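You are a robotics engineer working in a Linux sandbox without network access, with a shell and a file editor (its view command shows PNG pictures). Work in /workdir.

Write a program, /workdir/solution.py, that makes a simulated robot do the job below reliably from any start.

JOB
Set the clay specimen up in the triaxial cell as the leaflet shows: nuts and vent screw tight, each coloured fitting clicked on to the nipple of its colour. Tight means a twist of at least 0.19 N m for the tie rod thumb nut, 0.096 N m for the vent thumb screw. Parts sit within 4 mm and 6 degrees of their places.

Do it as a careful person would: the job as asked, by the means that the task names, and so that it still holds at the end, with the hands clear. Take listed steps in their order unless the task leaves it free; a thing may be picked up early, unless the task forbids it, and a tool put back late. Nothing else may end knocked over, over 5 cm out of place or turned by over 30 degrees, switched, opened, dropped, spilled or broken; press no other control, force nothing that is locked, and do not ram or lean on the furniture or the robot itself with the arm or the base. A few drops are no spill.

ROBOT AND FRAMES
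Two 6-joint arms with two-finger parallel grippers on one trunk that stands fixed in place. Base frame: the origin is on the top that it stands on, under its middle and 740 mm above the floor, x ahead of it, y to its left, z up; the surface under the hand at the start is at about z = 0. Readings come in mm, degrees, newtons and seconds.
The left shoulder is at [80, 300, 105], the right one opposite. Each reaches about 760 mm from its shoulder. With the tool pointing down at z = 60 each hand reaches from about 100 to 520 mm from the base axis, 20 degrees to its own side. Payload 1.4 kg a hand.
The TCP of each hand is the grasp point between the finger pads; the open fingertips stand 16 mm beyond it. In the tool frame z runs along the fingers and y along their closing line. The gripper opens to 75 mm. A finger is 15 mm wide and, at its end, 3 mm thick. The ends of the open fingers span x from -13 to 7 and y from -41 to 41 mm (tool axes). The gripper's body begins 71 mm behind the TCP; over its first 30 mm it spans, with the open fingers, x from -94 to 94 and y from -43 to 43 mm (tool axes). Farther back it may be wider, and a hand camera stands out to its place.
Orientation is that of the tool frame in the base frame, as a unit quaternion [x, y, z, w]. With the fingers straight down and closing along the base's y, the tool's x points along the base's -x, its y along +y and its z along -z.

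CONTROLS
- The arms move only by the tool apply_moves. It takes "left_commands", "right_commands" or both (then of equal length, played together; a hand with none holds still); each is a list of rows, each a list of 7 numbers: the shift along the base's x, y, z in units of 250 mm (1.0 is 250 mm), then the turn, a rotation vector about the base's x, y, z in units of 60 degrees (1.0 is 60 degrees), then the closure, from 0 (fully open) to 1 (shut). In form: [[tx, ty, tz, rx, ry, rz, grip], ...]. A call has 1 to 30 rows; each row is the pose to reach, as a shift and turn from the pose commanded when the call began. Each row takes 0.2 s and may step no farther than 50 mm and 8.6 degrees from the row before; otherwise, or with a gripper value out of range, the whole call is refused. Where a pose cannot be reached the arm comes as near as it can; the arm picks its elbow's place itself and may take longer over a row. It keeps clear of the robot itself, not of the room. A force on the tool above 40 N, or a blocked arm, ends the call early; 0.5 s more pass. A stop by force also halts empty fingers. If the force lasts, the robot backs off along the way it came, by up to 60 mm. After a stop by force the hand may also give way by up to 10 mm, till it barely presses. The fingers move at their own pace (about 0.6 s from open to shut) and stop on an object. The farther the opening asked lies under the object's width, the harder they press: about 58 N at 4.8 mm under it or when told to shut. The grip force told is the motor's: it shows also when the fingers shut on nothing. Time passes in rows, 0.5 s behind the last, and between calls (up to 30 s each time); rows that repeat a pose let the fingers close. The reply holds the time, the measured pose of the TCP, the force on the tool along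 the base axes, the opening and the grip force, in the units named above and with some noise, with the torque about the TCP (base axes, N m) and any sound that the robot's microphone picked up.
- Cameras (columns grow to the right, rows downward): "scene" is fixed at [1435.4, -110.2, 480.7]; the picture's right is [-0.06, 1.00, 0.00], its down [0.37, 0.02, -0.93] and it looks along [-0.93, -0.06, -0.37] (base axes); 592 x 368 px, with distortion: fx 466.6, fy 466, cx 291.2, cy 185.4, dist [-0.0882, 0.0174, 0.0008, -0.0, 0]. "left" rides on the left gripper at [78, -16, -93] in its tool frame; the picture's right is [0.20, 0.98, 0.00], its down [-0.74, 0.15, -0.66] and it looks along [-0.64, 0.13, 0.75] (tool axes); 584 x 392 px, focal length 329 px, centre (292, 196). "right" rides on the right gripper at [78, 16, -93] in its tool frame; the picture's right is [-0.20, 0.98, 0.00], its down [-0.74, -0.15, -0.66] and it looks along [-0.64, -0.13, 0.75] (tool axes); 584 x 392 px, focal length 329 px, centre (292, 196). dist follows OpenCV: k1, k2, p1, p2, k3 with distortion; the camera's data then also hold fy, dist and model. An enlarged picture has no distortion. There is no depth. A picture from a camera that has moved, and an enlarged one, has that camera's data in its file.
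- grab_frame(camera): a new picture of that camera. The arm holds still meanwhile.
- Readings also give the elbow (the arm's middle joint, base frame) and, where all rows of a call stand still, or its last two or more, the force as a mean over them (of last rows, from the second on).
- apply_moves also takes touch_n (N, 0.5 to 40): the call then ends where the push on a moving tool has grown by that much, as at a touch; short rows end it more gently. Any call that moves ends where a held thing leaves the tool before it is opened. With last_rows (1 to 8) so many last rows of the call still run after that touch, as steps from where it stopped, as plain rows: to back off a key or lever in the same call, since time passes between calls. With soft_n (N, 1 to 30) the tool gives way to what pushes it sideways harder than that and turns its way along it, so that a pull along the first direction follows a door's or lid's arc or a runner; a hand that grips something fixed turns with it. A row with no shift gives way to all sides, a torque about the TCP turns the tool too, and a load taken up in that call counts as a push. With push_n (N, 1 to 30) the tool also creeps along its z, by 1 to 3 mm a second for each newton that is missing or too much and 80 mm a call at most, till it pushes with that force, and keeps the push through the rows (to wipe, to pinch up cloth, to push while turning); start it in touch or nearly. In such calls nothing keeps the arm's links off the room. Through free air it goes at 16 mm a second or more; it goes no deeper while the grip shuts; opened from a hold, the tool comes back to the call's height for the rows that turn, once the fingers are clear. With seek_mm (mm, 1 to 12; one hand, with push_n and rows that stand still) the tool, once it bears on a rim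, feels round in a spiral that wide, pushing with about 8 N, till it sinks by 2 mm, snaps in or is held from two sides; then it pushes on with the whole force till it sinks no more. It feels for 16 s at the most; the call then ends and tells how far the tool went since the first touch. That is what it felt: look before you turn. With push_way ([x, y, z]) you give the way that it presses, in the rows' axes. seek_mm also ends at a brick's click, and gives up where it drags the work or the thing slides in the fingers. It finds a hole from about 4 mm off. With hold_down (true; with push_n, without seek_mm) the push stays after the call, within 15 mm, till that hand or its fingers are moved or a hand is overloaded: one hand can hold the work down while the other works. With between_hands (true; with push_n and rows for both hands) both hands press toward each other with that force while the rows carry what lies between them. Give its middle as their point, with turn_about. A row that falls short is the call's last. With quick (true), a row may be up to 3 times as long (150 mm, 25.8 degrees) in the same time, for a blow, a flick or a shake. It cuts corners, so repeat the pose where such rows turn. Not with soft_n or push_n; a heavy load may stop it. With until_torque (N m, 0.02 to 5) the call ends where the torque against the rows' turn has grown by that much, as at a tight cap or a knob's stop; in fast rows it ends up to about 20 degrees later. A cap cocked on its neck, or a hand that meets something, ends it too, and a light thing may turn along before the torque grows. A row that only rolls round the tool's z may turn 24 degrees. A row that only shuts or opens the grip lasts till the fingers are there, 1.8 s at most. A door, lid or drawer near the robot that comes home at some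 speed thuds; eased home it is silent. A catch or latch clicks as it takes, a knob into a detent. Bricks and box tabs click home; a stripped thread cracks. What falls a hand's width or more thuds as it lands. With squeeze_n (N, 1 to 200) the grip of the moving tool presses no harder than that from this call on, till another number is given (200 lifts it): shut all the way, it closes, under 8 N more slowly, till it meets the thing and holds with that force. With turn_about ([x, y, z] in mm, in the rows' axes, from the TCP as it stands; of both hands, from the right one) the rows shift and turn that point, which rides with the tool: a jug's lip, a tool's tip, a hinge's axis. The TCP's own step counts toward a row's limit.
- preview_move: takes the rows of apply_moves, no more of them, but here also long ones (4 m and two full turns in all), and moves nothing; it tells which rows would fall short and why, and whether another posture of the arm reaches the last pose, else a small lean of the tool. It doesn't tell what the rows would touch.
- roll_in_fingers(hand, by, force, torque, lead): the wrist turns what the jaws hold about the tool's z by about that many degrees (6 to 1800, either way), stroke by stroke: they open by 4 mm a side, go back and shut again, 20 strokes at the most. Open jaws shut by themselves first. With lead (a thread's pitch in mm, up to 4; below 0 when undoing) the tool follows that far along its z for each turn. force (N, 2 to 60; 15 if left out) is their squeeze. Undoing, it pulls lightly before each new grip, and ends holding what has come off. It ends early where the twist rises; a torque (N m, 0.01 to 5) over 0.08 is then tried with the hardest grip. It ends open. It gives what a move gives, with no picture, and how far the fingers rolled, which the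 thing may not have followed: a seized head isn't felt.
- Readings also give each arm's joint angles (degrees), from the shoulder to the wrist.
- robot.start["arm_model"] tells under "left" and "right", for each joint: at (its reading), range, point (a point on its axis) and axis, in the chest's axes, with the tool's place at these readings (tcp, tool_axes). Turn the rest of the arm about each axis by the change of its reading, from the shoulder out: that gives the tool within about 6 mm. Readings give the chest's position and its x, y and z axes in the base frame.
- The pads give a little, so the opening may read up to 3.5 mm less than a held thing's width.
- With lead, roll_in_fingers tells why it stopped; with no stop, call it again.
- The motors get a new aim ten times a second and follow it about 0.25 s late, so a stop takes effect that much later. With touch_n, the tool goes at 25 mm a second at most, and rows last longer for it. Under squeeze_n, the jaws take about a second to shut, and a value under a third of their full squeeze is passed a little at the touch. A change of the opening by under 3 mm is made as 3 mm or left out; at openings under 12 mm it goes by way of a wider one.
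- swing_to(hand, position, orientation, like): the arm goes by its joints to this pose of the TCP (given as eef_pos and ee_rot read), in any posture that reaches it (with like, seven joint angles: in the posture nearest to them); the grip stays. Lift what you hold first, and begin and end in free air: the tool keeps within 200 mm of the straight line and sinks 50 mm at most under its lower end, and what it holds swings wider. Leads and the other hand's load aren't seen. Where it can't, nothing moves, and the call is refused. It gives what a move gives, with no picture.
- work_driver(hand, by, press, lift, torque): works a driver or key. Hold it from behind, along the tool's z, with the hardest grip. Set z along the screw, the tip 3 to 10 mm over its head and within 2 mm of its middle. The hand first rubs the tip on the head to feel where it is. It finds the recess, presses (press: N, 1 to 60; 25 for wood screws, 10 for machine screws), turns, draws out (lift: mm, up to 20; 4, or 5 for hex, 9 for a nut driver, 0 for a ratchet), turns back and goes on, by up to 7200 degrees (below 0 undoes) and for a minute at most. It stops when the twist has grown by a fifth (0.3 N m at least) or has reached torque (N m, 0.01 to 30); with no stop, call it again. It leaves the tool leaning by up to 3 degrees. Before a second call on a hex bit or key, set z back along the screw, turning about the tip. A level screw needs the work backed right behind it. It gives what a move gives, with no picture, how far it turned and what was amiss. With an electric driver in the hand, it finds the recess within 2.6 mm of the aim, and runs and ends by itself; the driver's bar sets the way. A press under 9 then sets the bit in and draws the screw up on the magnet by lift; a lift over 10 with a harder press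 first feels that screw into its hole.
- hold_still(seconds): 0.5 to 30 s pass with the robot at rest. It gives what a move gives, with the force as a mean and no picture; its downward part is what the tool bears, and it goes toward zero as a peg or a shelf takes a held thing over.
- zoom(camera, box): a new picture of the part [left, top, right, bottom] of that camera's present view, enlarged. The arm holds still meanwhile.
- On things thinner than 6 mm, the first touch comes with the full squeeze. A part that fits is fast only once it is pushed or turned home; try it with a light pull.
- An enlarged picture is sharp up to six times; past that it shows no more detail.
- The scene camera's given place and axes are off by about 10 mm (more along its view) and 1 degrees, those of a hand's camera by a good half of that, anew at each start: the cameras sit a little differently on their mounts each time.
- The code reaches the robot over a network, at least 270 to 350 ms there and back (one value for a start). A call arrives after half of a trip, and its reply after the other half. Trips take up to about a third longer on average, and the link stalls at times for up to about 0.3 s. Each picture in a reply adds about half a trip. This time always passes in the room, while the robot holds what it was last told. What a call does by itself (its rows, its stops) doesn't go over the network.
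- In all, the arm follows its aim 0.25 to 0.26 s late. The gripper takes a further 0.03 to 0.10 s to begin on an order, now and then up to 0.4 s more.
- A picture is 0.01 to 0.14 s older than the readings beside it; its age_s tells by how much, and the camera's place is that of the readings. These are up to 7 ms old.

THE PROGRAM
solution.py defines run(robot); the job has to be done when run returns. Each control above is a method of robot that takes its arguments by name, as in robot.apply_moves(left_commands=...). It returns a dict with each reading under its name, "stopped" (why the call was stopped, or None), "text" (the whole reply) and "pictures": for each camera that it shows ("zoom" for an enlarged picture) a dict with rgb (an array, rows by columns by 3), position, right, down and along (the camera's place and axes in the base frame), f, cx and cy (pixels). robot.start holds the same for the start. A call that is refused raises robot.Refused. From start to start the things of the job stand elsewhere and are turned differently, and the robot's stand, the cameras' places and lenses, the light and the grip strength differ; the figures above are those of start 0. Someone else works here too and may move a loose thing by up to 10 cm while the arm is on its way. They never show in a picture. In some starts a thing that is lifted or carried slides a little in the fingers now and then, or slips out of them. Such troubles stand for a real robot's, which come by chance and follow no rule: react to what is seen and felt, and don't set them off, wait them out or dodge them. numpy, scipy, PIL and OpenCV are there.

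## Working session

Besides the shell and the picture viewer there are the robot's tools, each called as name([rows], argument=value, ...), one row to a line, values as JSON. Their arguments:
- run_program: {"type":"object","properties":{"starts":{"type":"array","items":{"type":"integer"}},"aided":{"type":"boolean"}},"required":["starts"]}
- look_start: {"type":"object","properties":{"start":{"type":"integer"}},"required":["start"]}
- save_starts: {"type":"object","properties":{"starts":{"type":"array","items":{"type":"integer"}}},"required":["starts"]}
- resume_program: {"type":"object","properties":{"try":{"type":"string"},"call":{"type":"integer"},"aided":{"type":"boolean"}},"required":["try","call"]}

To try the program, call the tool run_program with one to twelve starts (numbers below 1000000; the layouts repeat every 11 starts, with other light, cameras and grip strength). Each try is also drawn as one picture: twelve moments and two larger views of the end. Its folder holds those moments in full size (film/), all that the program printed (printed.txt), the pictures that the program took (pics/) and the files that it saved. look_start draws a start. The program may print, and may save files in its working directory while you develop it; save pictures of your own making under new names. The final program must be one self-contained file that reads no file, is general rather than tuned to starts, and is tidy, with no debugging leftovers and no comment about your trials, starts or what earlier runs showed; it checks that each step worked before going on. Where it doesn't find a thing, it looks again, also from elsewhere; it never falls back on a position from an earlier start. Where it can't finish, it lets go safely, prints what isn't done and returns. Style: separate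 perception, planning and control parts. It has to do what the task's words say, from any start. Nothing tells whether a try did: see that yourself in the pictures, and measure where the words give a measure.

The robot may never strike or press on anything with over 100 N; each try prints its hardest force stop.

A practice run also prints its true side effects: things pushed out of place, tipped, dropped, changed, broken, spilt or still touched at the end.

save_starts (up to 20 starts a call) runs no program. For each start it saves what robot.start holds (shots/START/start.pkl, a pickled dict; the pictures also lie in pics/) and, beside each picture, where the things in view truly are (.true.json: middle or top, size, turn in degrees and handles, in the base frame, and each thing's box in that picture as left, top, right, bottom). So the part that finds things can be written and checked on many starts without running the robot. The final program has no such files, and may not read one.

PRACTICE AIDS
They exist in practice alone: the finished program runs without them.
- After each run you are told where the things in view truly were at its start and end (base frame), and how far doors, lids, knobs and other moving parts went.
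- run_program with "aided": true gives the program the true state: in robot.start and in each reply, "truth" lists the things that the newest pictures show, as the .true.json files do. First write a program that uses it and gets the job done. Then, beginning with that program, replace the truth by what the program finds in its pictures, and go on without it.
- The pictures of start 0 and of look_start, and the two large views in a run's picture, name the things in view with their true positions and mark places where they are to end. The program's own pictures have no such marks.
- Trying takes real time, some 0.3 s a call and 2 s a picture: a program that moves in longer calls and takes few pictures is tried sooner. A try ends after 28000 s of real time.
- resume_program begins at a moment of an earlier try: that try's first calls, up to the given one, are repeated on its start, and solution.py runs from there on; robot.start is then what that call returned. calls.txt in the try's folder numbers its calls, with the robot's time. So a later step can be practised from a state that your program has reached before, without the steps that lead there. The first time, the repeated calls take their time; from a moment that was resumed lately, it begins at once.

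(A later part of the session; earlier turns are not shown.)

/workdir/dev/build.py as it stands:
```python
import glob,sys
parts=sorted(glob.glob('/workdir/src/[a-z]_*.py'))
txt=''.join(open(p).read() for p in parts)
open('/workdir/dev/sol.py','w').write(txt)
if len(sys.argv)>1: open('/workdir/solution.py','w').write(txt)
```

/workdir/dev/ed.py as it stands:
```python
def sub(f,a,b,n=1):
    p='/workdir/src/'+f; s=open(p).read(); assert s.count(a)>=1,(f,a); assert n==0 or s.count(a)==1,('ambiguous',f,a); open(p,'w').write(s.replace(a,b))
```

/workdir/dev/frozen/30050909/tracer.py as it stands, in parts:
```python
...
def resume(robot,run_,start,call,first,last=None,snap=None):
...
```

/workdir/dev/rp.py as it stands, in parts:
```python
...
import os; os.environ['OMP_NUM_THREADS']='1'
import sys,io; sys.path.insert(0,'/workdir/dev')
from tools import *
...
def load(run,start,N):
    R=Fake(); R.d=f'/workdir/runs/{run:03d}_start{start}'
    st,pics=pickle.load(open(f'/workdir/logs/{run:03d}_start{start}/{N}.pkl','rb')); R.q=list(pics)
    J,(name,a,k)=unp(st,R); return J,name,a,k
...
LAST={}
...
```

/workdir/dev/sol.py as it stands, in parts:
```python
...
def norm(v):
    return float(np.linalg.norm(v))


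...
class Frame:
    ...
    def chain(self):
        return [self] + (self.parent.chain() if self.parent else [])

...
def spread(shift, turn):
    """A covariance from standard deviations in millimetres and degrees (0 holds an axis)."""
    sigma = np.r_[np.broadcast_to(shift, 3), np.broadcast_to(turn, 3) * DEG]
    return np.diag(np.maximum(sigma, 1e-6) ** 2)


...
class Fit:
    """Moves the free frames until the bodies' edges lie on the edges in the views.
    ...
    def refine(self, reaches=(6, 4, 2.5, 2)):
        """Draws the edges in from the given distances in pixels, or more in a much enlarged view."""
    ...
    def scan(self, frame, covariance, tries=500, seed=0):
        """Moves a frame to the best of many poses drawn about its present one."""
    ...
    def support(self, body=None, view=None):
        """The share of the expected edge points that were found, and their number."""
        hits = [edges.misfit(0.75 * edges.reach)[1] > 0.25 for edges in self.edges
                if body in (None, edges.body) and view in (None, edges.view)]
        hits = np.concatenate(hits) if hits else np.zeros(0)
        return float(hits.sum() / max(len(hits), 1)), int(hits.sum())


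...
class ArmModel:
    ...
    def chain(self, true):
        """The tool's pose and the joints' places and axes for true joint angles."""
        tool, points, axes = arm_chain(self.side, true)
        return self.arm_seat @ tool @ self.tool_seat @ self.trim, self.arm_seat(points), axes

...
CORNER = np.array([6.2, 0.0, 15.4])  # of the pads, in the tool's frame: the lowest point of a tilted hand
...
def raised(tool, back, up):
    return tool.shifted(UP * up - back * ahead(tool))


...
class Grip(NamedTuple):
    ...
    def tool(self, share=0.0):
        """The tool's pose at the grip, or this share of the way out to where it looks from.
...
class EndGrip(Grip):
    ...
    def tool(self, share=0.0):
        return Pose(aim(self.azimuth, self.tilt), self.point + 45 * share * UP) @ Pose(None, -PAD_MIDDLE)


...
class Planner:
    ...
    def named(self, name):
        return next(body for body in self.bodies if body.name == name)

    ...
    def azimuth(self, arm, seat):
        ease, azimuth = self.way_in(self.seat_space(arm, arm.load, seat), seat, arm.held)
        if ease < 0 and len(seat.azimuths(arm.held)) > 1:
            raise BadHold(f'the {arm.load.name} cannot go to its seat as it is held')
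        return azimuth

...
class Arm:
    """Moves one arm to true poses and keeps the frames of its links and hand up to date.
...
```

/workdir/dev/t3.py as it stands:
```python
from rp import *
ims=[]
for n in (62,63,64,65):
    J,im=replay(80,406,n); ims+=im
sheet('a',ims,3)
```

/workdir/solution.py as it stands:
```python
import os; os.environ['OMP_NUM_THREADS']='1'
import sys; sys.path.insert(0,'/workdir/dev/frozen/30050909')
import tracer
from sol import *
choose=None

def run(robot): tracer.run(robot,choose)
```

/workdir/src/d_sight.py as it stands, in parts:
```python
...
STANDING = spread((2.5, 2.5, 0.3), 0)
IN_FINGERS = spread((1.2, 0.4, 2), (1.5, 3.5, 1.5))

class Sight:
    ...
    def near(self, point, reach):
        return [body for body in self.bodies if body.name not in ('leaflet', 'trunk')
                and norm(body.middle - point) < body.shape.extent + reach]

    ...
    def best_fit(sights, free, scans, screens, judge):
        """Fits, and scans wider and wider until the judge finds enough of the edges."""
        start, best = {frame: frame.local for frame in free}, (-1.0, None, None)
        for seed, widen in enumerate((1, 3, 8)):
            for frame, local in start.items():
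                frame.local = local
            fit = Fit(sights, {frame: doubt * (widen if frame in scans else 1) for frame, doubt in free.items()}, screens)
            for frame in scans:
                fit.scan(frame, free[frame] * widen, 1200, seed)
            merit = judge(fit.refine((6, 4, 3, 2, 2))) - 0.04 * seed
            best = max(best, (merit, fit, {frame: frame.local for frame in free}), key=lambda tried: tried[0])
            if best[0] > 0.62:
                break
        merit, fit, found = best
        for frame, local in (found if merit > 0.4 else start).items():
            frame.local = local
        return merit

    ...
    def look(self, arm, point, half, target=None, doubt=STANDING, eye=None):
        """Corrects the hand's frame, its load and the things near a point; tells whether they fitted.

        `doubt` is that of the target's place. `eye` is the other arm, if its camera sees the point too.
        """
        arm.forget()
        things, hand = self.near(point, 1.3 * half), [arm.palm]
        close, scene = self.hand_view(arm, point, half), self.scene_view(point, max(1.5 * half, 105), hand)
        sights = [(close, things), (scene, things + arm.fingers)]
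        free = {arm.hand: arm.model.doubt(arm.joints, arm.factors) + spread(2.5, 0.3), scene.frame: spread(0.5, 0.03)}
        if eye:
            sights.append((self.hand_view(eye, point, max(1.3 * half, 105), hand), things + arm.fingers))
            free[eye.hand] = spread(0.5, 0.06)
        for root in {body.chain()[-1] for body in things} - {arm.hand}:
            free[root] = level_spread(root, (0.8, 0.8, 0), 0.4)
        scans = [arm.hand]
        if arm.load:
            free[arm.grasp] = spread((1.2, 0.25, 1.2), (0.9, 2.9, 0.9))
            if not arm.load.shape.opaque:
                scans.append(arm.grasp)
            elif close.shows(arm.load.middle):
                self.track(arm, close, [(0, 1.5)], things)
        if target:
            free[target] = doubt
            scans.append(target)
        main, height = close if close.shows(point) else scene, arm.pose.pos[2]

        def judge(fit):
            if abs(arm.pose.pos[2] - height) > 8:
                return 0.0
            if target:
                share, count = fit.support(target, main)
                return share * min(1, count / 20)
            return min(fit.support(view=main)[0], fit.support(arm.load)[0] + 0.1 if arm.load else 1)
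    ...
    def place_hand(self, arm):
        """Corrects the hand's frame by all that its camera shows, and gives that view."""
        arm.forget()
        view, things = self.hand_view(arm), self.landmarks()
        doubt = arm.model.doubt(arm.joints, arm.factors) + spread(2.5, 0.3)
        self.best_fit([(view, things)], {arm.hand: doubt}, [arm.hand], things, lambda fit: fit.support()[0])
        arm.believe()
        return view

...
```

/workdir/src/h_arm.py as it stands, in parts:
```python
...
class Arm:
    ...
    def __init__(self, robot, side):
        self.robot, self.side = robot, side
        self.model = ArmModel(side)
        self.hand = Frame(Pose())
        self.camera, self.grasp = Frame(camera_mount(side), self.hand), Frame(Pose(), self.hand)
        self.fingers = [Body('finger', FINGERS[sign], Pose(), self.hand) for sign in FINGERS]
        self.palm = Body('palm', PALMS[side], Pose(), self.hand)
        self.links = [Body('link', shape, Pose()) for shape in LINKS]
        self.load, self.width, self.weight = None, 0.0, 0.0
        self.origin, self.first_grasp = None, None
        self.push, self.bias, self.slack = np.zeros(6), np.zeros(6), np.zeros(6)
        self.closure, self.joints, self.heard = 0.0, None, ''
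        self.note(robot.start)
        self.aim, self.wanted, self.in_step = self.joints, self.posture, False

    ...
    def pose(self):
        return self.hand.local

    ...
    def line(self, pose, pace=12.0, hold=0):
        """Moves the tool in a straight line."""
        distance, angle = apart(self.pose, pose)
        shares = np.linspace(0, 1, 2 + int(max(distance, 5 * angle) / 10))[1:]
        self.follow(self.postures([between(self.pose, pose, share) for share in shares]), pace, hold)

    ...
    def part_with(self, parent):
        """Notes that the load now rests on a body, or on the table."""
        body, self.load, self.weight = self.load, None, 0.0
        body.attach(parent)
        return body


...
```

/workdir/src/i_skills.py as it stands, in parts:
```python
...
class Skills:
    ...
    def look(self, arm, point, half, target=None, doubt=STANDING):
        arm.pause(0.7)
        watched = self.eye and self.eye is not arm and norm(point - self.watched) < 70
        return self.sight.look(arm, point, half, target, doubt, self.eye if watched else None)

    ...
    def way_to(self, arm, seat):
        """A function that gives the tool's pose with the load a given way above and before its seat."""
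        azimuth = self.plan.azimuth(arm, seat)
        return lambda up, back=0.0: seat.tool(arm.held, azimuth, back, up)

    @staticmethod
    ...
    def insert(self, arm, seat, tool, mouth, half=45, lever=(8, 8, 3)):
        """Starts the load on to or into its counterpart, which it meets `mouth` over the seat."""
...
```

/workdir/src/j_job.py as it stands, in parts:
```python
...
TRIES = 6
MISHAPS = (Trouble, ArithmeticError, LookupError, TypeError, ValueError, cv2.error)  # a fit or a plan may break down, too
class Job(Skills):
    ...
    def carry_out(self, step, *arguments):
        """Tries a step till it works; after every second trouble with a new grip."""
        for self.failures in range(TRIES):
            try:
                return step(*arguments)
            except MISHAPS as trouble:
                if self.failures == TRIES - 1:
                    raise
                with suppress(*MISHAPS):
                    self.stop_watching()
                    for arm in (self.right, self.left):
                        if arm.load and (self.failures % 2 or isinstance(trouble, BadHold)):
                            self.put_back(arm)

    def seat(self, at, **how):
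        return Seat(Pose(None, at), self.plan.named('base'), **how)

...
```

```bash
cd /workdir; cat src/g_plan.py; sed -n 330,529p src/g_tasks.py
```

```text
# =====================================================================================
# Planning: clearances and paths
# =====================================================================================
FINGERS = {sign: finger_shape(sign) for sign in (1, -1)}
PALMS = {side: palm_shape(side) for side in SIDE_SIGN}
LINKS = [Shape().drum(55, -55, length + 55) for length in (UPPER_ARM, norm(FOREARM), WRIST_DROP)]
SHOULDERS = {side: Body('shoulder', Shape().drum(72, 0, 185), Pose(None, arm_root(side) * (1, 1, 0))) for side in SIDE_SIGN}
FULL_OPENING = 75.0
LINK_RADIUS, OWN_RADIUS = 39.0, 62.0
LATTICE = np.array([24.0, 24.0, 15.0])
NEIGHBOURS = grid(*[(-1, 0, 1)] * 3)


class Space:
    """The room that one arm has among the bodies, with a given opening and load.

    `load` is a shape and its pose in the tool's frame. The hand may touch the bodies in
    `by_hand` and the load those in `by_load` (None there stands for the table).
    """

    def __init__(self, model, bodies, opening, load=None, by_hand=(), by_load=()):
        self.model, self.by_hand, self.loaded = model, by_hand, bool(load)
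        self.movers = [(FINGERS[sign], Pose(None, (0, sign * opening / 2, 0)), by_hand) for sign in FINGERS]
        self.movers.append((PALMS[model.side], Pose(), ()))
        if load:
            self.movers.append((*load, by_load))
        self.bodies = [(body, body.pose.inverse(), body.pose(body.shape.skin)) for body in bodies]
        self.tops = [skin[:, 2].max() for _, _, skin in self.bodies]
        self.middles = np.array([body.middle for body in bodies])
        self.extents = np.array([body.shape.extent for body in bodies])

    def hand_gap(self, tool, limit):
        """How near the hand and its load come to anything, if it is nearer than the limit."""
        for shape, local, allowed in self.movers:
            pose = tool @ local
            points, back = pose(shape.skin), pose.inverse()
            if None not in allowed:
                limit = min(limit, points[:, 2].min())
            apart = np.linalg.norm(self.middles - pose(shape.middle), axis=1) - self.extents - shape.extent
            for i in np.flatnonzero(apart < limit):
                body, inverse, skin = self.bodies[i]
                if body not in allowed:
                    limit = min(body.shape.gap(inverse(points), limit), shape.gap(back(skin), limit))
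        return limit

    def sight_gap(self, eye, point, limit):
        """How near a line of sight comes to anything that the hand may not touch."""
        line = np.linspace(eye, point + 22 * unit(eye - point), 14)
        near = np.linalg.norm(self.middles - line[7], axis=1) - self.extents < norm(eye - point) / 2 + limit
        for body, inverse, _ in (self.bodies[i] for i in np.flatnonzero(near)):
            if body not in self.by_hand:
                limit = body.shape.gap(inverse(line), limit)
        return limit

    def gap(self, joints, limit):
        tool, (root, shoulder, elbow, bend, wrist, _), axes = self.model.chain(joints)
        knee = elbow + np.cross(bend - elbow, axes[2]) / 10
        ends = ((shoulder, elbow, 6), (elbow - 10 * axes[2], elbow + 10 * axes[2], 2), (knee, bend, 9),
                (bend, wrist, 3), (wrist, wrist + 50 * unit(np.cross(axes[2], bend - wrist)), 2))
        links = np.vstack([np.linspace(*end) for end in ends])
        near = min(limit + LINK_RADIUS, links[:, 2].min())
        lowest = links[:, 2].min()
        for (body, inverse, _), top in zip(self.bodies, self.tops):
            if top > lowest - near:
                near = body.shape.gap(inverse(links), near)
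        near = min(near - LINK_RADIUS, (wrist - root) @ unit(shoulder - root) - OWN_RADIUS)
        if joints[2] > 110:
            own = np.vstack([np.linspace(root * (1, 1, 0), root, 4), np.linspace(shoulder, elbow, 9)])
            near = PALMS[self.model.side].gap(tool.inverse()(own), near + OWN_RADIUS) - OWN_RADIUS
        return self.hand_gap(tool, near)

    def ease(self, poses):
        """How freely the arm takes all these poses: about 1 at best, and under 0 if it cannot."""
        room, gap, postures = 18.0, 16.0, []
        for pose in poses:
            postures.append(self.model.solve(pose))
            room = min(room, self.model.room(postures[-1]) - 1)
            if room < 0:
                return -1.0
        for joints in postures:
            gap = self.gap(joints, gap)
            if gap < 2:
                return -1.0
        room, gap = room / 18, (gap - 2) / 14
        twisted = max(abs(joints[4] - 90) / 250 + abs(joints[5]) / 500 for joints in postures)
        return min(room, gap) * (0.8 + 0.1 * (room + gap) - twisted)

    def sweep(self, a, b):
        """About how far any part of the hand moves between two postures."""
        return float(np.abs(b - a) @ (600, 600, 520, 330, 260, 150)) * DEG

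    def passable(self, a, b, margin):
        """Whether the straight way between two postures keeps the margin that each posture needs."""
        length, done = max(self.sweep(a, b), 1e-6), 0.0
        while done < length:
            joints = a + (b - a) * done / length
            gap, needed = self.gap(joints, 90), margin(joints)
            if gap < needed:
                return False
            done += max(gap - needed / 2, 5)
        return True

    def route(self, start, goal, wanted):
        """Postures that lead from start to goal in straight steps, or None.

        The margin grows from what there is at the two ends to the wanted one.
        """
        ends = [(end, self.gap(end, wanted + 1) - 1) for end in (start, goal)]

        def margin(joints):
            return min(wanted, *(gap + 0.08 * self.sweep(joints, end) for end, gap in ends))

        direct = [start, goal] if self.passable(start, goal, margin) else None
        if self.loaded:
            return self.lattice_route(start, goal, margin) or direct or self.random_route(start, goal, margin, wanted)
        path = direct or self.lattice_route(start, goal, margin)
        return self.straighten(path, margin) if path else self.random_route(start, goal, margin, wanted)

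    def lattice_route(self, start, goal, margin):
        """The cheapest way from point to point of a lattice, on which the tool turns evenly, or None.

        A load is thus kept upright. It is also kept low, so that it has little way to fall.
        """
        root, (first, last) = arm_root(self.model.side), (self.model.chain(end)[0] for end in (start, goal))
        turns = [Pose(rot_z(-bearing(end.pos - root)) @ end.rot) for end in (first, last)]
        span, room = np.rint((last.pos - first.pos) / LATTICE), min(8, *map(self.model.room, (start, goal))) - 4

        def posture_at(node):
            gone, left = norm(LATTICE * node), norm(LATTICE * (span - node))
            share = gone ** 1.5 / (gone ** 1.5 + left ** 1.5)
            point = first.pos + LATTICE * node + share * (last.pos - first.pos - LATTICE * span)
            return self.model.solve(Pose(rot_z(bearing(point - root)) @ between(*turns, share).rot, point))

        def clear(joints):
            return self.model.room(joints) > room and self.gap(joints, margin(joints) + 1) > margin(joints)

        def toll(layers):
            return 1 + self.loaded * np.minimum(layers - min(span[2], 0), 4) / 2

        def lengths(steps):
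            return np.array([np.hypot(*(LATTICE * steps).T[:2]), np.abs(LATTICE[2] * steps[:, 2])])

        def to_come(nodes):
            level, upright_way = lengths(span - nodes)
            climb = upright_way * toll(np.linspace(nodes[:, 2], span[2], 9)).mean(axis=0)
            return 1.6 * level + 0.8 * (toll(span[2]) - 1) * np.minimum(level, 170) + 1.1 * climb

        queue, paths, barred = [(0.0, 0.0, (0, 0, 0), None)], {}, set()
        while queue and norm(LATTICE * span) > 2 * apart(*turns)[1] and len(paths) < 1500:
            _, cost, node, before = heappop(queue)
            if node in paths or node in barred:
                continue
            path = paths.get(before, []) + [posture_at(node)]
            if not clear(path[-1]):
                barred.add(node)
            elif not before or all(map(clear, np.linspace(*path[-2:], 2 + int(self.sweep(*path[-2:]) / 45))[1:-1])):
                if np.array_equal(node, span):
                    return path
                paths[node], nodes = path, NEIGHBOURS + node
                costs = cost + lengths(NEIGHBOURS).sum(axis=0) * toll(nodes[:, 2])
                for hope, cost, step in zip(costs + to_come(nodes), costs, nodes):
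                    if step[2] >= min(span[2], 0):
                        heappush(queue, (hope, cost, tuple(step), node))
        return None

    def random_route(self, start, goal, margin, wanted):
        """A way found by growing trees of postures from both ends, or None."""
        chance = np.random.default_rng(0)
        trees = [[[start]], [[goal]]]
        for turn in range(600):
            own, other = trees[turn % 2], trees[1 - turn % 2]
            wish = start + (goal - start) * chance.uniform(-0.2, 1.2)
            wish = wish + chance.normal((0, -14, -5, 0, 0, 0), (15, 15, 15, 20, 15, 25)) * (1 + turn / 200)
            wish = np.clip(wish, JOINT_LOW + (8, 8, 20, 8, 8, 8), JOINT_HIGH - 8)
            branch = min(own, key=lambda path: self.sweep(path[-1], wish))
            step = branch[-1] + (wish - branch[-1]) * min(1, chance.uniform(60, 400) / self.sweep(branch[-1], wish))
            too_high = self.model.chain(step)[0].pos[2] > 500
            if too_high or self.gap(step, 50) < wanted or not self.passable(branch[-1], step, margin):
                continue
            own.append(branch + [step])
            facing = min(other, key=lambda path: self.sweep(path[-1], step))
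            if self.passable(step, facing[-1], margin):
                path = own[-1] + facing[::-1]
                return self.straighten(path[::-1] if turn % 2 else path, margin)
        return None

    def straighten(self, path, margin):
        if len(path) <= 2:
            return path
        last = next((i for i in range(len(path) - 1, 1, -1) if self.passable(path[0], path[i], margin)), 1)
        return [path[0]] + self.straighten(path[last:], margin)
    def clear_spots(self, arm, body, choose):
        """Free places for a body, if it is what keeps `choose` from finding a grip, in which it does not."""
        def frees(pose):
            body.place(pose)
            return choose()[0] > 0.05

        start, spots = body.pose, self.free_spots(arm, body, 8)
        spots = [spot for spot in spots if frees(spot.pose)] if frees(start.shifted(2000 * UP)) else []
        body.place(start)
        return spots

    def stopovers(self, arm, body, seat):
        """Places on the table in which a keyed body is turned well for its seat, the best first."""
        start, rated = body.pose, []
        for spot in self.parking(arm, body, 3):
            for yaw in np.arange(-90, 61, 15):
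                body.place(upright(spot.pose.pos, seat.pose.yaw + yaw * DEG))
                rated.append((self.grip(arm, body, [seat])[0], Seat(body.pose, keyed=True)))
        body.place(start)
        return [stop for ease, stop in sorted(rated, key=lambda pair: -pair[0]) if ease > 0.3]

    def handy_places(self, arm, body):
        """Free places on the table from which the arm picks a strayed part up well, the best first.

        Those where it can only be gripped from above, to be turned, come last. One that stands on its
        head is laid down a little short of level, as the hand cannot tilt farther there.
        """
        if not body.tipped or HOLDS[body.name].off:
            return self.free_spots(arm, body, 6)
        start, rated, root = body.pose, [], arm_root(arm.side) * (1, 1, 0)
        spots = grid(np.arange(150, 560, 15), np.arange(-450, 451, 15), 0)
        merit = (np.minimum(self.clearance(spots + 4 * UP, [body]), 85) + np.minimum(self.inland(spots), 25) * 1.5
                 - np.maximum(np.abs(np.linalg.norm(spots - root, axis=1) - 350) - 60, 0)
                 - np.maximum(SIDE_SIGN[arm.side] * spots[:, 1], 0))
        for spot in best_spots(spots, merit, 10):
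            for turn in range(-170, 180, 20):
                place = upright(spot, bearing(spot - root) + turn * DEG)
                body.place(place @ resting(body.shape, LEANS[body.name][0]))
                bed = Bed(place @ resting(body.shape, 100) if start.lean > 150 * DEG else body.pose)
                from_above = next(self.grips(arm, body, True)) if turn % 40 == 10 else []
                rated.append((self.reach(arm, body) + 0.05 * sum(ease for ease, _ in from_above[:1]), bed))
        body.place(start)
        return [bed for ease, bed in sorted(rated, key=lambda pair: -pair[0])[:60] if ease > 0.02]

    def helper(self, arm, body, places):
        """The ease, the grip, the place and the arm, preferably this one, for moving a body to one of the places."""
        return max(((*self.grip(helper, body, places, True), helper) for helper in self.arms),
                   key=lambda choice: choice[0] * (2 if choice[-1] is arm else 1))

    def reach(self, arm, body):
        """The ease of the best grip on a body."""
        return max((rated[0][0] for rated in self.grips(arm, body) if rated), default=0.0)

    def hook(self, arm, rest):
        """The tool's poses that put the held ram behind the rest and swing its near end in, and where that ends."""
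        start, pad = rest.pose, self.named('pad')
        swung = [start.turned(turn * DEG * UP, start((-75, 0, 0))) for turn in range(0, 43, 3)]
        for count in range(3, len(swung) - 1):
            rest.place(swung[count])
            if self.reach(arm, pad) > 0.45:
                break
        rest.place(start)

        def tool(point, azimuth, lean):
            foot = point + np.sin(lean * DEG) * (6 * UP + 6 * heading(azimuth * DEG)) - UP
            return Seat(upright(foot)).tool(arm.held, azimuth).turned(lean * DEG * heading((azimuth - 90) * DEG), foot)

        space, behind = self.surroundings(arm, by_load=[None, rest]), start((86, -45, 0))
        ways = grid(bearing(behind - arm_root(arm.side)) / DEG + np.arange(-12, 28, 3), np.arange(0, 37, 3))
        ease, *way = max((space.ease([tool(behind, *way)]) * (1 - way[1] / 100), *way) for way in ways)
        if ease < 0:
            raise Trouble('the disc rest is too far off')
        return [tool(behind, *way)] + [tool(pose((86, -36, 0)), *way) for pose in swung[:count + 2]], swung[count]

    def slide(self, arm, rest, goals, worth=lambda: 1.0):
        """The grip and the goal for sliding the rest to one of the goals, the earlier the better.

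        `worth` rates a goal while the rest stands there.
        """
        start, family, post = rest.pose, rest.family(self.bodies), Pose(None, HOLDS['rest'].at)
        grips = sorted((pair for rated in self.grips(arm, rest) for pair in rated), key=lambda pair: -pair[0])
        space, best = self.space(arm, HOLDS['rest'].width, family, [None]), (0.0, None, None)
        for rank, goal in enumerate(goals):
            keen = 1 - 0.5 * rank / len(goals)
            if not grips or best[0] > 0.75 * grips[0][0] * keen:
                break
            path = [between(start @ post, goal @ post, share) @ post.inverse() for share in (1, 0.5, 0.25, 0.75)]
            if self.clearance(np.vstack([pose(rest.shape.skin) for pose in path]), family).min() < 12:
                continue
            rest.place(goal)
            keen *= worth()
            rest.place(start)
            for taking, grip in grips:
                if taking * keen > best[0] * 1.05:
                    ease = min(taking, space.ease(pose @ grip.held.inverse() for pose in path)) * keen
                    best = max(best, (ease, grip, goal), key=lambda choice: choice[0])
        return best

    def slide_in(self, arm, rest):
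        """A slide of the rest that brings all that it carries into easy reach."""
        root, loads = arm_root(arm.side) * (1, 1, 0), rest.family(self.bodies)[1:]
        way = unit(rest.pose.pos - root)
        reach = max(far for far in range(450, 760, 5)
                    if arm.model.room(arm.model.solve(tool_at(root + far * way + 17 * UP, bearing(way) / DEG, 49))) > 8)
        post, ends = rest.pose(HOLDS['rest'].at), np.array([(90, 0, 0), (-90, 0, 0)])
        goals = [rest.pose.turned(UP * turn * DEG, post).shifted((x, y, 0))
                 for x, y, turn in grid(np.arange(-210, 1, 15), np.arange(-120, 121, 20), np.arange(-48, 49, 12))]
        goals = [goal for goal in goals if self.inland(goal(ends)).min() > 10
                 and max(norm((goal(load.local.pos) - root)[:2]) for load in loads) < reach]
        goals.sort(key=lambda goal: np.linalg.norm(goal(ends) - rest.pose(ends), axis=1).sum())

        def worth():
            space = self.space(arm, HOLDS['disc'].opening, by_hand=[None, rest, *loads])
            return min(max(space.ease(map(Grip(load, bearing(way) / DEG + turn, tilt).tool, (0, 1)))
                           for turn, tilt in grid(np.arange(-45, 46, 15), (43, 46, 49))) for load in loads)

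        return self.slide(arm, rest, goals, worth)

    def slide_back(self, arm, rest, home):
        """A slide of the rest to where it stood, or as near to that as the arm gets."""
        inward, post = unit((arm_root(arm.side) - home.pos) * (1, 1, 0)), home(HOLDS['rest'].at)
        goals = [home.turned(UP * turn * DEG, post).shifted(short * inward)
                 for short, turn in grid(np.arange(0, 46, 5), (0, 8, -8, 16))]
        goals = sorted((goal for goal in goals if apart(goal, home)[0] < 40), key=lambda goal: np.dot(apart(goal, home), (1, 1)))
        return self.slide(arm, rest, goals)

    def arc(self, arm, body):
        """The tilt and the two azimuths between which the hand has room to turn a screw. A flat hand grips it less well."""
        hold, best = HOLDS[body.name], (0.0, None)
        space, corner = self.space(arm, hold.width + 12, [body]), body.pose.pos + hold.low * UP
        for tilt in range(58, 25, -4):
            eases = [space.ease(tool_at(corner - drop * UP, azimuth, tilt) for drop in (7, -2, -30)) for azimuth in AZIMUTHS]
            for steps in range(5, int(STROKE / 6) + 1):
                least = np.min([np.roll(eases, -k) for k in range(steps + 1)], axis=0)
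                merit = (steps * min(least.max(), 0.25) + 0.1 * least.max()) * min((71 - tilt) / 25, 1)
                first = AZIMUTHS[least.argmax()]
                best = max(best, (merit, (tilt, first, first + 6 * steps)), key=lambda choice: choice[0])
        return best[1]

    def free_turn(self, arm, pose, axis):
        """Angles through which the hand can turn its load clockwise from a pose."""
        space, turns = self.space(arm, arm.opening, [arm.load]), [0.0]
        while turns[-1] > -90 and space.ease(
                raised(pose.turned((turns[-1] - 6) * DEG * UP, axis), 0, up) for up in (0, 32)) > 0.1:
            turns.append(turns[-1] - 6)
        return turns

    def viewpoints(self, arm, point, turns, distances, rolls=(0,)):
        """Postures, well clear of everything, from which the hand camera looks at a point."""
        space, mount = self.space(arm, FULL_OPENING), arm.camera.local
        for turn, distance, tilt, roll in grid(turns, distances, (0, 12, 24, 36, -14), rolls):
            rot = aim(bearing(point - arm_root(arm.side)) / DEG + turn, tilt) @ rot_z(roll * DEG)
            pose = Pose(rot, point - rot @ mount(distance * unit([0, -0.25, 1])))
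            posture = arm.model.solve(pose)
            if arm.model.room(posture) > 12 and space.gap(posture, 45) > 40 and SIDE_SIGN[arm.side] * pose.pos[1] < 150:
                yield posture

    def tour(self, arm, last):
        """The arms, points, turns and reaches for a search that begins where a thing was last."""
        yield from ((arm, last, turn, reach) for turn, reach in ((0, 130), (50, 170), (-50, 170)))
        for looker in (arm, self.other(arm)):
            for far, way in ((380, 25), (380, 60), (380, -10), (560, 15)):
                yield looker, arm_root(looker.side) + far * heading(SIDE_SIGN[looker.side] * way * DEG), 0, 400

    def calibration(self, arm, count=6):
        """The viewpoints of the base that tell the most about the arm's errors."""
        postures = list(self.viewpoints(arm, self.named('base').pose((0, -20, 50)), range(-50, 51, 25), (260, 340), (-35, 0, 35)))
        slopes = [arm.model.predict(posture, arm.model.factors(posture))[1] for posture in postures]
        covariance, chosen = arm.model.covariance, []
        while slopes and len(chosen) < count:
            doubts = [rows @ covariance @ rows.T + ArmModel.SCATTER for rows in slopes]
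            best = int(np.argmax(np.linalg.det(doubts)))
            rows = slopes.pop(best)
            covariance = covariance - covariance @ rows.T @ np.linalg.solve(doubts[best], rows @ covariance)
            chosen.append(postures.pop(best))
        return chosen

    def side_view(self, arm, point):
        """A posture from which the hand camera sees a point of the cell across the other arm's way of looking."""
        other, mount, best = self.other(arm), arm.camera.local, (-np.inf, None)
        space = Space(arm.model, [*self.bodies, other.palm, *other.links], FULL_OPENING)
        screens = self.space(arm, FULL_OPENING, [*self.named('base').family(self.bodies), other.load])
        for side, height, turn, tilt in grid(np.arange(75, 131, 10), (150, 190, 230), (0, 15, 30), np.arange(8, 57, 6)):
            eye, rot = point * (1, 1, 0) + 340 * heading(side * DEG) + height * UP, aim(side + 180 + turn, tilt)
            tool = Pose(rot, eye - rot @ mount.pos)
            across, down, along = (tool @ mount).inverse()(point)
            if -0.45 < down / along < -0.12:
                posture = arm.model.solve(tool)
                merit = (min(arm.model.room(posture), 12) / 6 - abs(side - 95) / 30 - abs(across / along) + height / 200
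                         + screens.sight_gap(eye, point, 30) / 30)
                if merit > best[0] and arm.model.room(posture) > 4 and space.gap(posture, 40) > 32:
                    best = (merit, posture)
        return best[1]

    def aside(self, arm):
        """A posture in which the arm is out of the way."""
        space, sign = self.space(arm, FULL_OPENING), -SIDE_SIGN[arm.side]
        postures = [arm.model.solve(Pose(aim(sign * turn, 35), arm_root(arm.side) + 290 * heading(sign * turn * DEG) + 190 * UP))
                    for turn in (45, 30, 15, 0)]
        return max(postures, key=lambda posture: space.gap(posture, 70))
```

```bash
cd /workdir/dev; export OMP_NUM_THREADS=1; cat > e1.py <<'E'
import sys; sys.path.insert(0,'/workdir/dev')
from ed import sub
sub('d_sight.py',"        scans = [arm.hand]\n","        scans = [arm.hand, scene.frame]\n")
sub('i_skills.py',"norm(point - self.watched) < 70","norm((point - self.watched)[:2]) < 70")
sub('i_skills.py','''        azimuth = self.plan.azimuth(arm, seat)
        return lambda up, back=0.0: seat.tool(arm.held, azimuth, back, up)
''','''        azimuth, arm.bound_for = self.plan.azimuth(arm, seat), seat
        return lambda up, back=0.0: seat.tool(arm.held, azimuth, back, up)

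    @staticmethod
    def back_out(arm):
        """Takes a load that has not got on to its seat back along its way in."""
        if arm.load and arm.bound_for:
            start, way, off = arm.pose, arm.bound_for.way, arm.load.pose.pos - arm.bound_for.pose.pos
            gone = np.array([norm(off[:2]), off[2]])
            if np.all(gone < np.add(way[-1], (18, -4))):
                for point in way[1:]:
                    arm.line(raised(start, *np.maximum(point - gone, 0)), 8)
''')
sub('h_arm.py',"        self.origin, self.first_grasp = None, None\n","        self.origin, self.first_grasp, self.bound_for = None, None, None\n")
sub('h_arm.py',"        body, self.load, self.weight = self.load, None, 0.0\n","        body, self.load, self.weight, self.bound_for = self.load, None, 0.0, None\n")
sub('j_job.py','''            except MISHAPS as trouble:
                if self.failures == TRIES - 1:
''','''            except MISHAPS as trouble:
                for arm in self.plan.arms:
                    with suppress(*MISHAPS):
                        self.back_out(arm)
                if self.failures == TRIES - 1:
''')
E
python3 e1.py; cd ..; python3 dev/build.py; cd dev; timeout 500 python3 t3.py >/dev/null; cat > t5.py <<'E'
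from rp import *
import re,glob,sys
run,s=int(sys.argv[1]),int(sys.argv[2])
L=re.findall(r'look#(\d+) c\d+ (\w+) \[([\d.]+)\]',open(f'/workdir/logs/{run:03d}_start{s}/log.txt').read())
for n,ok,m in L[int(sys.argv[4])::int(sys.argv[3])]:
    J,name,a,k=load(run,s,int(n)); b=J.plan.named('base'); p0=b.pose
    r=J.sight.look(*a,**k); p1=b.pose
    scene,things=LAST['sights'][1]
    fam=[t for t in things if t.chain()[-1] is b]
    if not fam: continue
    sup0=Fit([(scene,fam)],{scene.frame:spread(0.01,0.0001)},J.sight.bodies).refine((2,)).support()
    print(n,m,'->%.2f'%LAST['merit'],'before',p0.pos[:2],'after',p1.pos[:2],'%.2f'%sup0[0])
E
timeout 500 python3 t5.py 80 411 4 40
```

```text
75 0.84 ->0.88 before [ 417.   -117.56] after [ 417.28 -117.34] 0.94
82 0.94 ->0.94 before [ 417.44 -116.97] after [ 417.73 -116.58] 0.97
89 0.91 ->0.93 before [ 418.57 -114.9 ] after [ 418.97 -114.92] 0.94
93 0.98 ->0.98 before [ 420.06 -113.95] after [ 420.65 -114.05] 0.43
104 0.75 ->0.73 before [ 417.76 -112.48] after [ 417.25 -112.41] 0.41
108 0.74 ->0.77 before [ 416.16 -112.98] after [ 415.49 -114.24] 0.54
115 0.84 ->0.89 before [ 416.16 -112.93] after [ 416.67 -113.29] 0.55
119 0.8 ->0.88 before [ 414.73 -112.8 ] after [ 414.63 -113.5 ] 0.49
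123 0.84 ->0.78 before [ 413.58 -113.31] after [ 414.25 -114.24] 0.93
127 0.91 ->0.91 before [ 415.85 -113.97] after [ 415.59 -114.81] 0.92
134 0.86 ->0.87 before [ 417.27 -114.18] after [ 418.26 -113.85] 0.44
138 0.9 ->0.83 before [ 418.52 -112.32] after [ 418.47 -112.97] 0.48
142 0.79 ->0.72 before [ 417.13 -112.26] after [ 417.37 -113.34] 0.52
```

```bash
cd /workdir/dev; export OMP_NUM_THREADS=1; cat > e1.py <<'E'
import sys; sys.path.insert(0,'/workdir/dev')
from ed import sub
sub('d_sight.py',"+ spread(2.5, 0.3), scene.frame: spread(0.5, 0.03)}","+ spread(2.5, 0.3), scene.frame: ENLARGING}")
sub('d_sight.py',"IN_FINGERS =","ENLARGING = spread((0.2, 0.5, 0.5), (0.03, 0.01, 0.03))  # by which the scene camera's enlarged pictures disagree\nIN_FINGERS =")
E
python3 e1.py; cd ..; python3 dev/build.py; cd dev; timeout 280 python3 t5.py 80 411 5 30 & timeout 280 python3 t5.py 80 409 5 3 > /tmp/o2; wait; echo; cat /tmp/o2
```

```text
56 0.88 ->0.88 before [ 412.75 -118.28] after [ 414.27 -119.08] 0.95
75 0.84 ->0.87 before [ 417.   -117.56] after [ 417.13 -118.68] 0.94
83 0.94 ->0.94 before [ 417.74 -116.6 ] after [ 418.19 -118.15] 0.93
91 0.89 ->0.92 before [ 419.87 -114.52] after [ 420.34 -114.84] 0.45
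96 0.93 ->0.96 before [ 418.36 -114.01] after [ 418.91 -114.62] 0.41
104 0.75 ->0.73 before [ 417.76 -112.48] after [ 417.29 -112.55] 0.40
117 0.83 ->0.91 before [ 415.6  -112.57] after [ 415.23 -113.12] 0.45
122 0.88 ->0.89 before [ 413.86 -113.15] after [ 413.68 -113.66] 0.40
127 0.91 ->0.90 before [ 415.85 -113.97] after [ 416.61 -114.37] 0.48
135 0.81 ->0.80 before [ 418.17 -113.81] after [ 418.93 -114.33] 0.43
140 0.82 ->0.76 before [ 417.84 -112.16] after [ 417.88 -111.87] 0.36
145 0.83 ->0.84 before [ 415.77 -113.22] after [ 416.22 -114.15] 0.44
169 0.44 ->0.46 before [ 416.46 -112.75] after [ 416.32 -113.31] 0.41

9 0.77 ->0.78 before [ 400.95 -108.21] after [ 400.43 -108.02] 0.92
28 0.93 ->0.93 before [ 400.48 -107.55] after [ 400.45 -107.86] 0.92
47 0.92 ->0.92 before [ 401.41 -107.78] after [ 401.45 -107.94] 0.95
52 0.49 ->0.55 before [ 400.41 -107.18] after [ 400.76 -107.81] 0.89
71 0.92 ->0.90 before [ 400.27 -106.84] after [ 400.38 -107.49] 0.92
79 0.96 ->0.90 before [ 401.13 -106.49] after [ 400.68 -107.46] 0.93
95 0.93 ->0.93 before [ 401.   -106.74] after [ 400.8  -107.72] 0.88
103 0.95 ->0.96 before [ 401.15 -107.79] after [ 401.43 -108.34] 0.95
108 0.86 ->0.85 before [ 401.08 -107.64] after [ 401.14 -108.11] 0.77
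116 0.82 ->0.83 before [ 400.69 -107.36] after [ 400.99 -107.94] 0.91
121 0.93 ->0.93 before [ 398.83 -106.45] after [ 398.91 -106.68] 0.83
126 0.95 ->0.95 before [ 399.4  -106.79] after [ 399.06 -106.93] 0.88
134 0.93 ->0.94 before [ 398.38 -106.4 ] after [ 398.65 -106.53] 0.87
139 0.79 ->0.79 before [ 398.47 -106.31] after [ 398.52 -106.52] 0.84
147 0.88 ->0.88 before [ 398.53 -106.39] after [ 399.01 -106.81] 0.87
```

```bash
cd /workdir/dev; export OMP_NUM_THREADS=1; cat > e1.py <<'E'
import sys; sys.path.insert(0,'/workdir/dev')
from ed import sub
sub('d_sight.py','''        """Fits, and scans wider and wider until the judge finds enough of the edges."""''','''        """Fits, and scans wider and wider until the judge finds enough of the edges. `scans` is like `free`."""''')
sub('d_sight.py','''            for frame in scans:
                fit.scan(frame, free[frame] * widen, 1200, seed)''','''            for frame, doubt in scans.items():
                fit.scan(frame, doubt * widen, 1200, seed)''')
sub('d_sight.py',"        scans = [arm.hand, scene.frame]\n","        scans = {arm.hand: free[arm.hand], scene.frame: spread((2.5, 0.5, 0), 0)}  # the things may have been nudged\n")
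sub('d_sight.py',"                scans.append(arm.grasp)\n","                scans[arm.grasp] = free[arm.grasp]\n")
sub('d_sight.py','''            free[target] = doubt
            scans.append(target)
''','''            free[target] = scans[target] = doubt
''')
sub('d_sight.py',"{arm.hand: doubt}, [arm.hand], things,","{arm.hand: doubt}, {arm.hand: doubt}, things,")
E
python3 e1.py; cd ..; python3 dev/build.py; cd dev; timeout 280 python3 t5.py 80 411 5 30 & timeout 280 python3 t5.py 80 409 5 3 > /tmp/o2; wait; echo; cat /tmp/o2
```

```text
56 0.88 ->0.87 before [ 412.75 -118.28] after [ 414.26 -119.08] 0.95
75 0.84 ->0.87 before [ 417.   -117.56] after [ 417.13 -118.67] 0.94
83 0.94 ->0.95 before [ 417.74 -116.6 ] after [ 418.32 -118.16] 0.93
91 0.89 ->0.86 before [ 419.87 -114.52] after [ 419.67 -117.9 ] 0.93
96 0.93 ->0.97 before [ 418.36 -114.01] after [ 418.11 -117.69] 0.90
104 0.75 ->0.63 before [ 417.76 -112.48] after [ 417.75 -117.59] 0.76
117 0.83 ->0.78 before [ 415.6  -112.57] after [ 415.6  -116.97] 0.86
122 0.88 ->0.82 before [ 413.86 -113.15] after [ 414.5  -117.19] 0.84
127 0.91 ->0.90 before [ 415.85 -113.97] after [ 415.35 -117.34] 0.92
135 0.81 ->0.86 before [ 418.17 -113.81] after [ 418.02 -117.39] 0.93
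140 0.82 ->0.87 before [ 417.84 -112.16] after [ 416.9  -116.96] 0.89
145 0.83 ->0.83 before [ 415.77 -113.22] after [ 415.18 -117.19] 0.91
169 0.44 ->0.85 before [ 416.46 -112.75] after [ 416.21 -116.93] 0.88

9 0.77 ->0.78 before [ 400.95 -108.21] after [ 400.43 -108.02] 0.91
28 0.93 ->0.93 before [ 400.48 -107.55] after [ 400.44 -107.86] 0.93
47 0.92 ->0.92 before [ 401.41 -107.78] after [ 401.43 -107.92] 0.95
52 0.49 ->0.54 before [ 400.41 -107.18] after [ 400.41 -107.58] 0.88
71 0.92 ->0.91 before [ 400.27 -106.84] after [ 400.34 -107.45] 0.93
79 0.96 ->0.95 before [ 401.13 -106.49] after [ 400.63 -107.42] 0.93
95 0.93 ->0.93 before [ 401.   -106.74] after [ 400.8  -107.72] 0.88
103 0.95 ->0.96 before [ 401.15 -107.79] after [ 401.42 -108.34] 0.95
108 0.86 ->0.85 before [ 401.08 -107.64] after [ 401.15 -108.13] 0.77
116 0.82 ->0.83 before [ 400.69 -107.36] after [ 400.99 -107.93] 0.91
121 0.93 ->0.93 before [ 398.83 -106.45] after [ 398.92 -106.69] 0.83
126 0.95 ->0.95 before [ 399.4  -106.79] after [ 399.07 -106.94] 0.88
134 0.93 ->0.94 before [ 398.38 -106.4 ] after [ 398.64 -106.53] 0.88
139 0.79 ->0.79 before [ 398.47 -106.31] after [ 398.53 -106.53] 0.84
147 0.88 ->0.88 before [ 398.53 -106.39] after [ 399.01 -106.82] 0.88
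```

```bash
cd /workdir/dev; cat launch.py; cat ch8.py; ls -t frozen* 2>/dev/null | head -5; cat ../runs/080_start411/solution.py
```

```text
"""python3 launch.py [choose-file]: freezes sol.py + tracer.py and writes solution.py"""
import sys,os,shutil,time,subprocess
subprocess.run(['python3','/workdir/dev/build.py'])
d='/workdir/dev/frozen/'+time.strftime('%d%H%M%S'); os.makedirs(d)
for f in('sol.py','tracer.py'): shutil.copy('/workdir/dev/'+f,d)
ch=open(sys.argv[1]).read() if len(sys.argv)>1 else 'choose=None\n'
open('/workdir/solution.py','w').write(f"import os; os.environ['OMP_NUM_THREADS']='1'\nimport sys; sys.path.insert(0,'{d}')\nimport tracer\nfrom sol import *\n{ch}\ndef run(robot): tracer.run(robot,choose)\n")
subprocess.run(['python3','/workdir/dev/smoke.py']); print(d)
choose=None
R={396:(204,'setting the chamber aside','setting the specimen aside'),399:(663,'the chamber','the chamber'),401:(588,'the chamber','the chamber'),397:(153,'the yellow fitting','the yellow fitting')}
def go(robot,c):
    call,a,b=R[tracer.START]; tracer.resume(robot,76,tracer.START,call,a,b)
tracer.run=go
30050909
30030200
30015202
30001250
29224102
import os; os.environ['OMP_NUM_THREADS']='1'
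import sys; sys.path.insert(0,'/workdir/dev/frozen/30050909')
import tracer
from sol import *
choose=None

def run(robot): tracer.run(robot,choose)
```

```bash
cd /workdir/dev; export OMP_NUM_THREADS=1; cat > t6.py <<'E'
import sys,os
if sys.argv[1]=='old':
    sys.path.insert(0,'/workdir/dev/frozen/30050909'); import sol
from rp import *
import re,time
out={}; t0=time.process_time()
for s in range(402,413):
  L=re.findall(r'look#(\d+) c\d+ (\w+) \[([\d.]+)\]',open(f'/workdir/logs/080_start{s}/log.txt').read())
  for n,ok,m in L[s%4::4]:
    J,name,a,k=load(80,s,int(n)); arm=a[0]
    r=J.sight.look(*a,**k)
    tgt=a[3] if len(a)>3 and a[3] else J.plan.named('base')
    rel=arm.pose(arm.point) if arm.load else arm.pose(CORNER)
    out[s,int(n)]=(LAST['merit'],rel-tgt.pose.pos,tgt.name,arm.load and arm.load.name)
pickle.dump(out,open(f'/tmp/t6{sys.argv[1]}.pkl','wb')); print(sol.__file__,time.process_time()-t0,len(out))
E
timeout 570 python3 t6.py old & timeout 570 python3 t6.py new; wait; python3 - <<'E'
import pickle,numpy as np
a,b=(pickle.load(open(f'/tmp/t6{x}.pkl','rb')) for x in('old','new'))
d=np.array([np.linalg.norm(a[k][1]-b[k][1]) for k in a]); print(np.percentile(d,[50,90,97]),np.mean([b[k][0]-a[k][0] for k in a]))
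for k in a:
    if np.linalg.norm(a[k][1]-b[k][1])>1 or b[k][0]<a[k][0]-0.1: print(k,'%.2f %.2f'%(a[k][0],b[k][0]),np.round(b[k][1]-a[k][1],1),a[k][2:])
E
```

```text
/workdir/dev/frozen/30050909/sol.py 300.157501638 260
/workdir/dev/sol.py 380.49965840699997 260
[0.01667339 0.27899329 0.83352116] -0.0011089183042965398
(402, 51) 0.97 0.97 [-0.9  0.3 -0.6] ('pad', None)
(407, 32) 0.83 0.74 [ 1.1  2.4 -0.5] ('specimen', None)
(407, 53) 0.78 0.62 [ 0.1 -0.3 -0.8] ('rest', None)
(410, 93) 0.46 0.45 [-1.4 -1.4  0.6] ('nut', None)
(411, 118) 0.89 0.75 [-0.2 -1.2  0.3] ('nut', None)
(411, 126) 0.92 0.75 [ 0.4  2.8 -1.1] ('nut', None)
(412, 52) 0.88 0.53 [-8.3  3.3  0.9] ('chamber', None)
```

```bash
cd /workdir/dev; export OMP_NUM_THREADS=1; cat > e1.py <<'E'
import sys; sys.path.insert(0,'/workdir/dev')
from ed import sub
sub('d_sight.py',"        scans = {arm.hand: free[arm.hand], scene.frame: spread((2.5, 0.5, 0), 0)}  # the things may have been nudged\n","        scans = {arm.hand: free[arm.hand]}\n")
sub('d_sight.py','''            free[target] = scans[target] = doubt
''','''            free[target] = scans[target] = doubt
        if any(body.name == 'rods' for body in self.near(point, 0)):
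            scans[scene.frame] = spread((2.5, 0.5, 0), 0)  # the work may have nudged the cell
''')
E
python3 e1.py; cd ..; python3 dev/build.py; cd dev; sed -i 's/range(402,413)/map(int,sys.argv[2:])/; s/t6{sys.argv\[1\]}.pkl/t6{sys.argv[1]}{sys.argv[2]}.pkl/' t6.py; timeout 570 python3 t6.py new 402 403 404 405 406 407 & timeout 570 python3 t6.py new 408 409 410 411 412; wait; python3 - <<'E'
import pickle,numpy as np
a,b,c=(pickle.load(open(f'/tmp/t6{x}.pkl','rb')) for x in('old','new402','new408')); b.update(c)
d=np.array([np.linalg.norm(a[k][1]-b[k][1]) for k in a]); print(np.percentile(d,[50,90,97]),np.mean([b[k][0]-a[k][0] for k in a]))
for k in a:
    if np.linalg.norm(a[k][1]-b[k][1])>1 or b[k][0]<a[k][0]-0.1: print(k,'%.2f %.2f'%(a[k][0],b[k][0]),np.round(b[k][1]-a[k][1],1),a[k][2:])
E
grep -n '^## set_chamber' ../logs/080_start40[46]/log.txt ../logs/076_start{391,395,400}/log.txt | grep try0
```

```text
/workdir/dev/sol.py 149.23827876800001 128
/workdir/dev/sol.py 162.89700303200001 132
[0.01390551 0.12410831 0.72815106] 0.0004487691983003532
(402, 51) 0.97 0.97 [-0.9  0.3 -0.5] ('pad', None)
(411, 92) 0.95 0.95 [ 0.2  0.9 -0.4] ('nut', None)
(411, 118) 0.89 0.75 [-0.2 -1.2  0.3] ('nut', None)
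(411, 126) 0.92 0.96 [ 0.4  2.8 -0.8] ('nut', None)
../logs/080_start404/log.txt:222:## set_chamber() try0 t933 c590 real1052
../logs/080_start406/log.txt:225:## set_chamber() try0 t942 c610 real1046
../logs/076_start391/log.txt:238:## set_chamber() try0 t967 c626 real1169
../logs/076_start395/log.txt:297:## set_chamber() try0 t1187 c768 real1392
../logs/076_start400/log.txt:232:## set_chamber() try0 t925 c610 real1226
```

```bash
cd /workdir/dev; cat tracer.py | grep -n 'def resume' -A28
```

```text
149:def resume(robot,run_,start,call,first,last=None,snap=None):
150-    global LOG,R,T0,J
151-    os.makedirs(D,exist_ok=True); LOG=open(D+'/log.txt','w'); R=Proxy(robot); T0=time.time()
152-    class U(pickle.Unpickler):
153-        def persistent_load(s,i):
154-            if i[0]=='robot': return R
155-            if i[0]=='img': return np.zeros(i[1],np.uint8)
156-            return getattr(sol,i[0])[i[1]]
157-    J=U(open(f'/workdir/logs/{run_:03d}_start{start}/step{call}.pkl','rb')).load()[0]
158-    st=J.steps(); nm=[x[0] for x in st]
159-    try:
160-        for x in st[nm.index(first):nm.index(last or first)+1]: J.carry_out(*x[1:])
161-    except Exception: log(traceback.format_exc()); print('crash')
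162-    log(f'## end t{R.clock:.0f} c{R.n} real{time.time()-T0:.0f} cpu{time.process_time():.0f}')
```

```bash
cd /workdir/dev; cat > ch8.py <<'E'
choose=None
Arm.bound_for=None
R={406:(80,610,'the chamber','the chamber'),404:(80,590,'the chamber','the chamber'),395:(76,768,'the chamber','the chamber'),400:(76,610,'the chamber','the chamber'),411:(80,1395,'the ram','the ram')}
def go(robot,c):
    r,call,a,b=R[tracer.START]; tracer.resume(robot,r,tracer.START,call,a,b)
tracer.run=go
E
python3 launch.py ch8.py 2>&1 | tail -1; sed -n 1,25p tracer.py
```

```text
/workdir/dev/frozen/30074723
"""dev only: logs a run to /workdir/logs/<run>/ ; mode by start number"""
import fcntl,os,sys,re,time,pickle,traceback,io
import sol
from sol import *
np.set_printoptions(precision=1,suppress=True,linewidth=250)
RUN=os.path.basename(os.getcwd()); START=int(RUN.split('start')[-1]) if 'start' in RUN else 0
D='/workdir/logs/'+RUN; LOG=None; J=None; R=None; N=0
def log(*a):
    LOG.write(' '.join(map(str,a))+'\n'); LOG.flush()
class Proxy:
    def __init__(s,r): s.r,s.start,s.Refused,s.n,s.clock,s.pics,s.truth,s.last=r,r.start,r.Refused,0,0,[],None,None
    def __getattr__(s,name):
        f=getattr(s.r,name)
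        def g(**k):
            try: rep=f(**k)
            except s.Refused as e: log('  REFUSED',name,e); raise
            s.n+=1; s.clock=rep.get('clock',s.clock)
            if rep.get('truth') and k.get('camera')=='scene': s.truth=rep['truth']
            if name in('zoom','grab_frame'): s.pics.append((s.n,{c:{a:b for a,b in p.items() if a!='rgb'} for c,p in rep['pictures'].items()}))
            else:
                s.last=rep
                odd=[l for l in rep.get('text','').splitlines() if not l.startswith(('left_','right_','chest','clock','stops so','truth','left joints','right joints')) and l.strip()]
                if odd or rep.get('stopped'): log(f'  call{s.n} t{s.clock:.0f}',(' | '.join(odd) or rep.get('stopped')).replace('; the commanded pose is now the measured one','')[:260])
            return rep
        return g
```

resume_program(try="080_start406", call=610)

```text
start 406: the program ran to its end; ended at 1039 s after 74 calls; force stops 0; side effects: none; picture: runs/081_start406/film.png
truly, at the start (base frame, mm): triaxial cell base middle [409.0, -94.0, 99.0], turned 145.0 degrees; porous disc middle [815.0, -264.0, 20.0], turned 128.0 degrees; porous disc middle [772.0, -209.0, 20.0], turned 128.0 degrees; triaxial specimen middle [648.0, -73.0, 38.0], turned 166.0 degrees; loading pad middle [729.0, -154.0, 24.0], turned 128.0 degrees; cell chamber middle [545.0, -268.0, 71.0], turned 119.0 degrees; cell head middle [668.0, -375.0, 18.0], turned 141.0 degrees; loading ram middle [123.0, 129.0, 53.0], turned 121.0 degrees; tie rod thumb nut middle [217.0, -26.0, 16.0], turned 121.0 degrees; tie rod thumb nut middle [186.0, 25.0, 16.0], turned 121.0 degrees; tie rod thumb nut middle [155.0, 76.0, 16.0], turned 121.0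 degrees; vent thumb screw middle [183.0, 166.0, 35.0], turned 121.0 degrees; cell line coupler middle [400.0, 222.0, 17.0], turned 120.0 degrees; back line coupler middle [493.0, 89.0, 17.0], turned 119.0 degrees; pore pressure sensor middle [453.0, 174.0, 25.0], turned 161.0 degrees; leaflet middle [466.0, -519.0, 133.0], turned 124.0 degrees
truly, at the end (base frame, mm): triaxial cell base middle [409.0, -94.0, 99.0], turned 145.0 degrees; porous disc middle [393.0, -117.0, 126.0], turned 157.0 degrees; porous disc middle [393.0, -117.0, 42.0], turned 158.0 degrees; triaxial specimen middle [393.0, -117.0, 84.0], turned 120.0 degrees; loading pad middle [394.0, -116.0, 138.0], turned 168.0 degrees; cell chamber middle [392.0, -117.0, 93.0], turned 136.0 degrees; cell head middle [668.0, -375.0, 18.0], turned 141.0 degrees; loading ram middle [122.0, 128.0, 53.0], turned 121.0 degrees; tie rod thumb nut middle [217.0, -27.0, 16.0], turned 121.0 degrees; tie rod thumb nut middle [186.0, 24.0, 16.0], turned 121.0 degrees; tie rod thumb nut middle [155.0, 76.0, 16.0], turned 121.0 degrees; vent thumb screw middle [183.0, 165.0, 35.0], turned 121.0 degrees; cell line coupler middle [494.0, -64.0, 44.0], turned 88.0 degrees; back line coupler middle [452.0, -34.0, 44.0], turned 102.0 degrees; pore pressure sensor middle [409.0, -4.0, 52.0], turned 137.0 degrees; fittings rack middle [200.0, 68.0, 19.0], turned 121.0 degrees
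```

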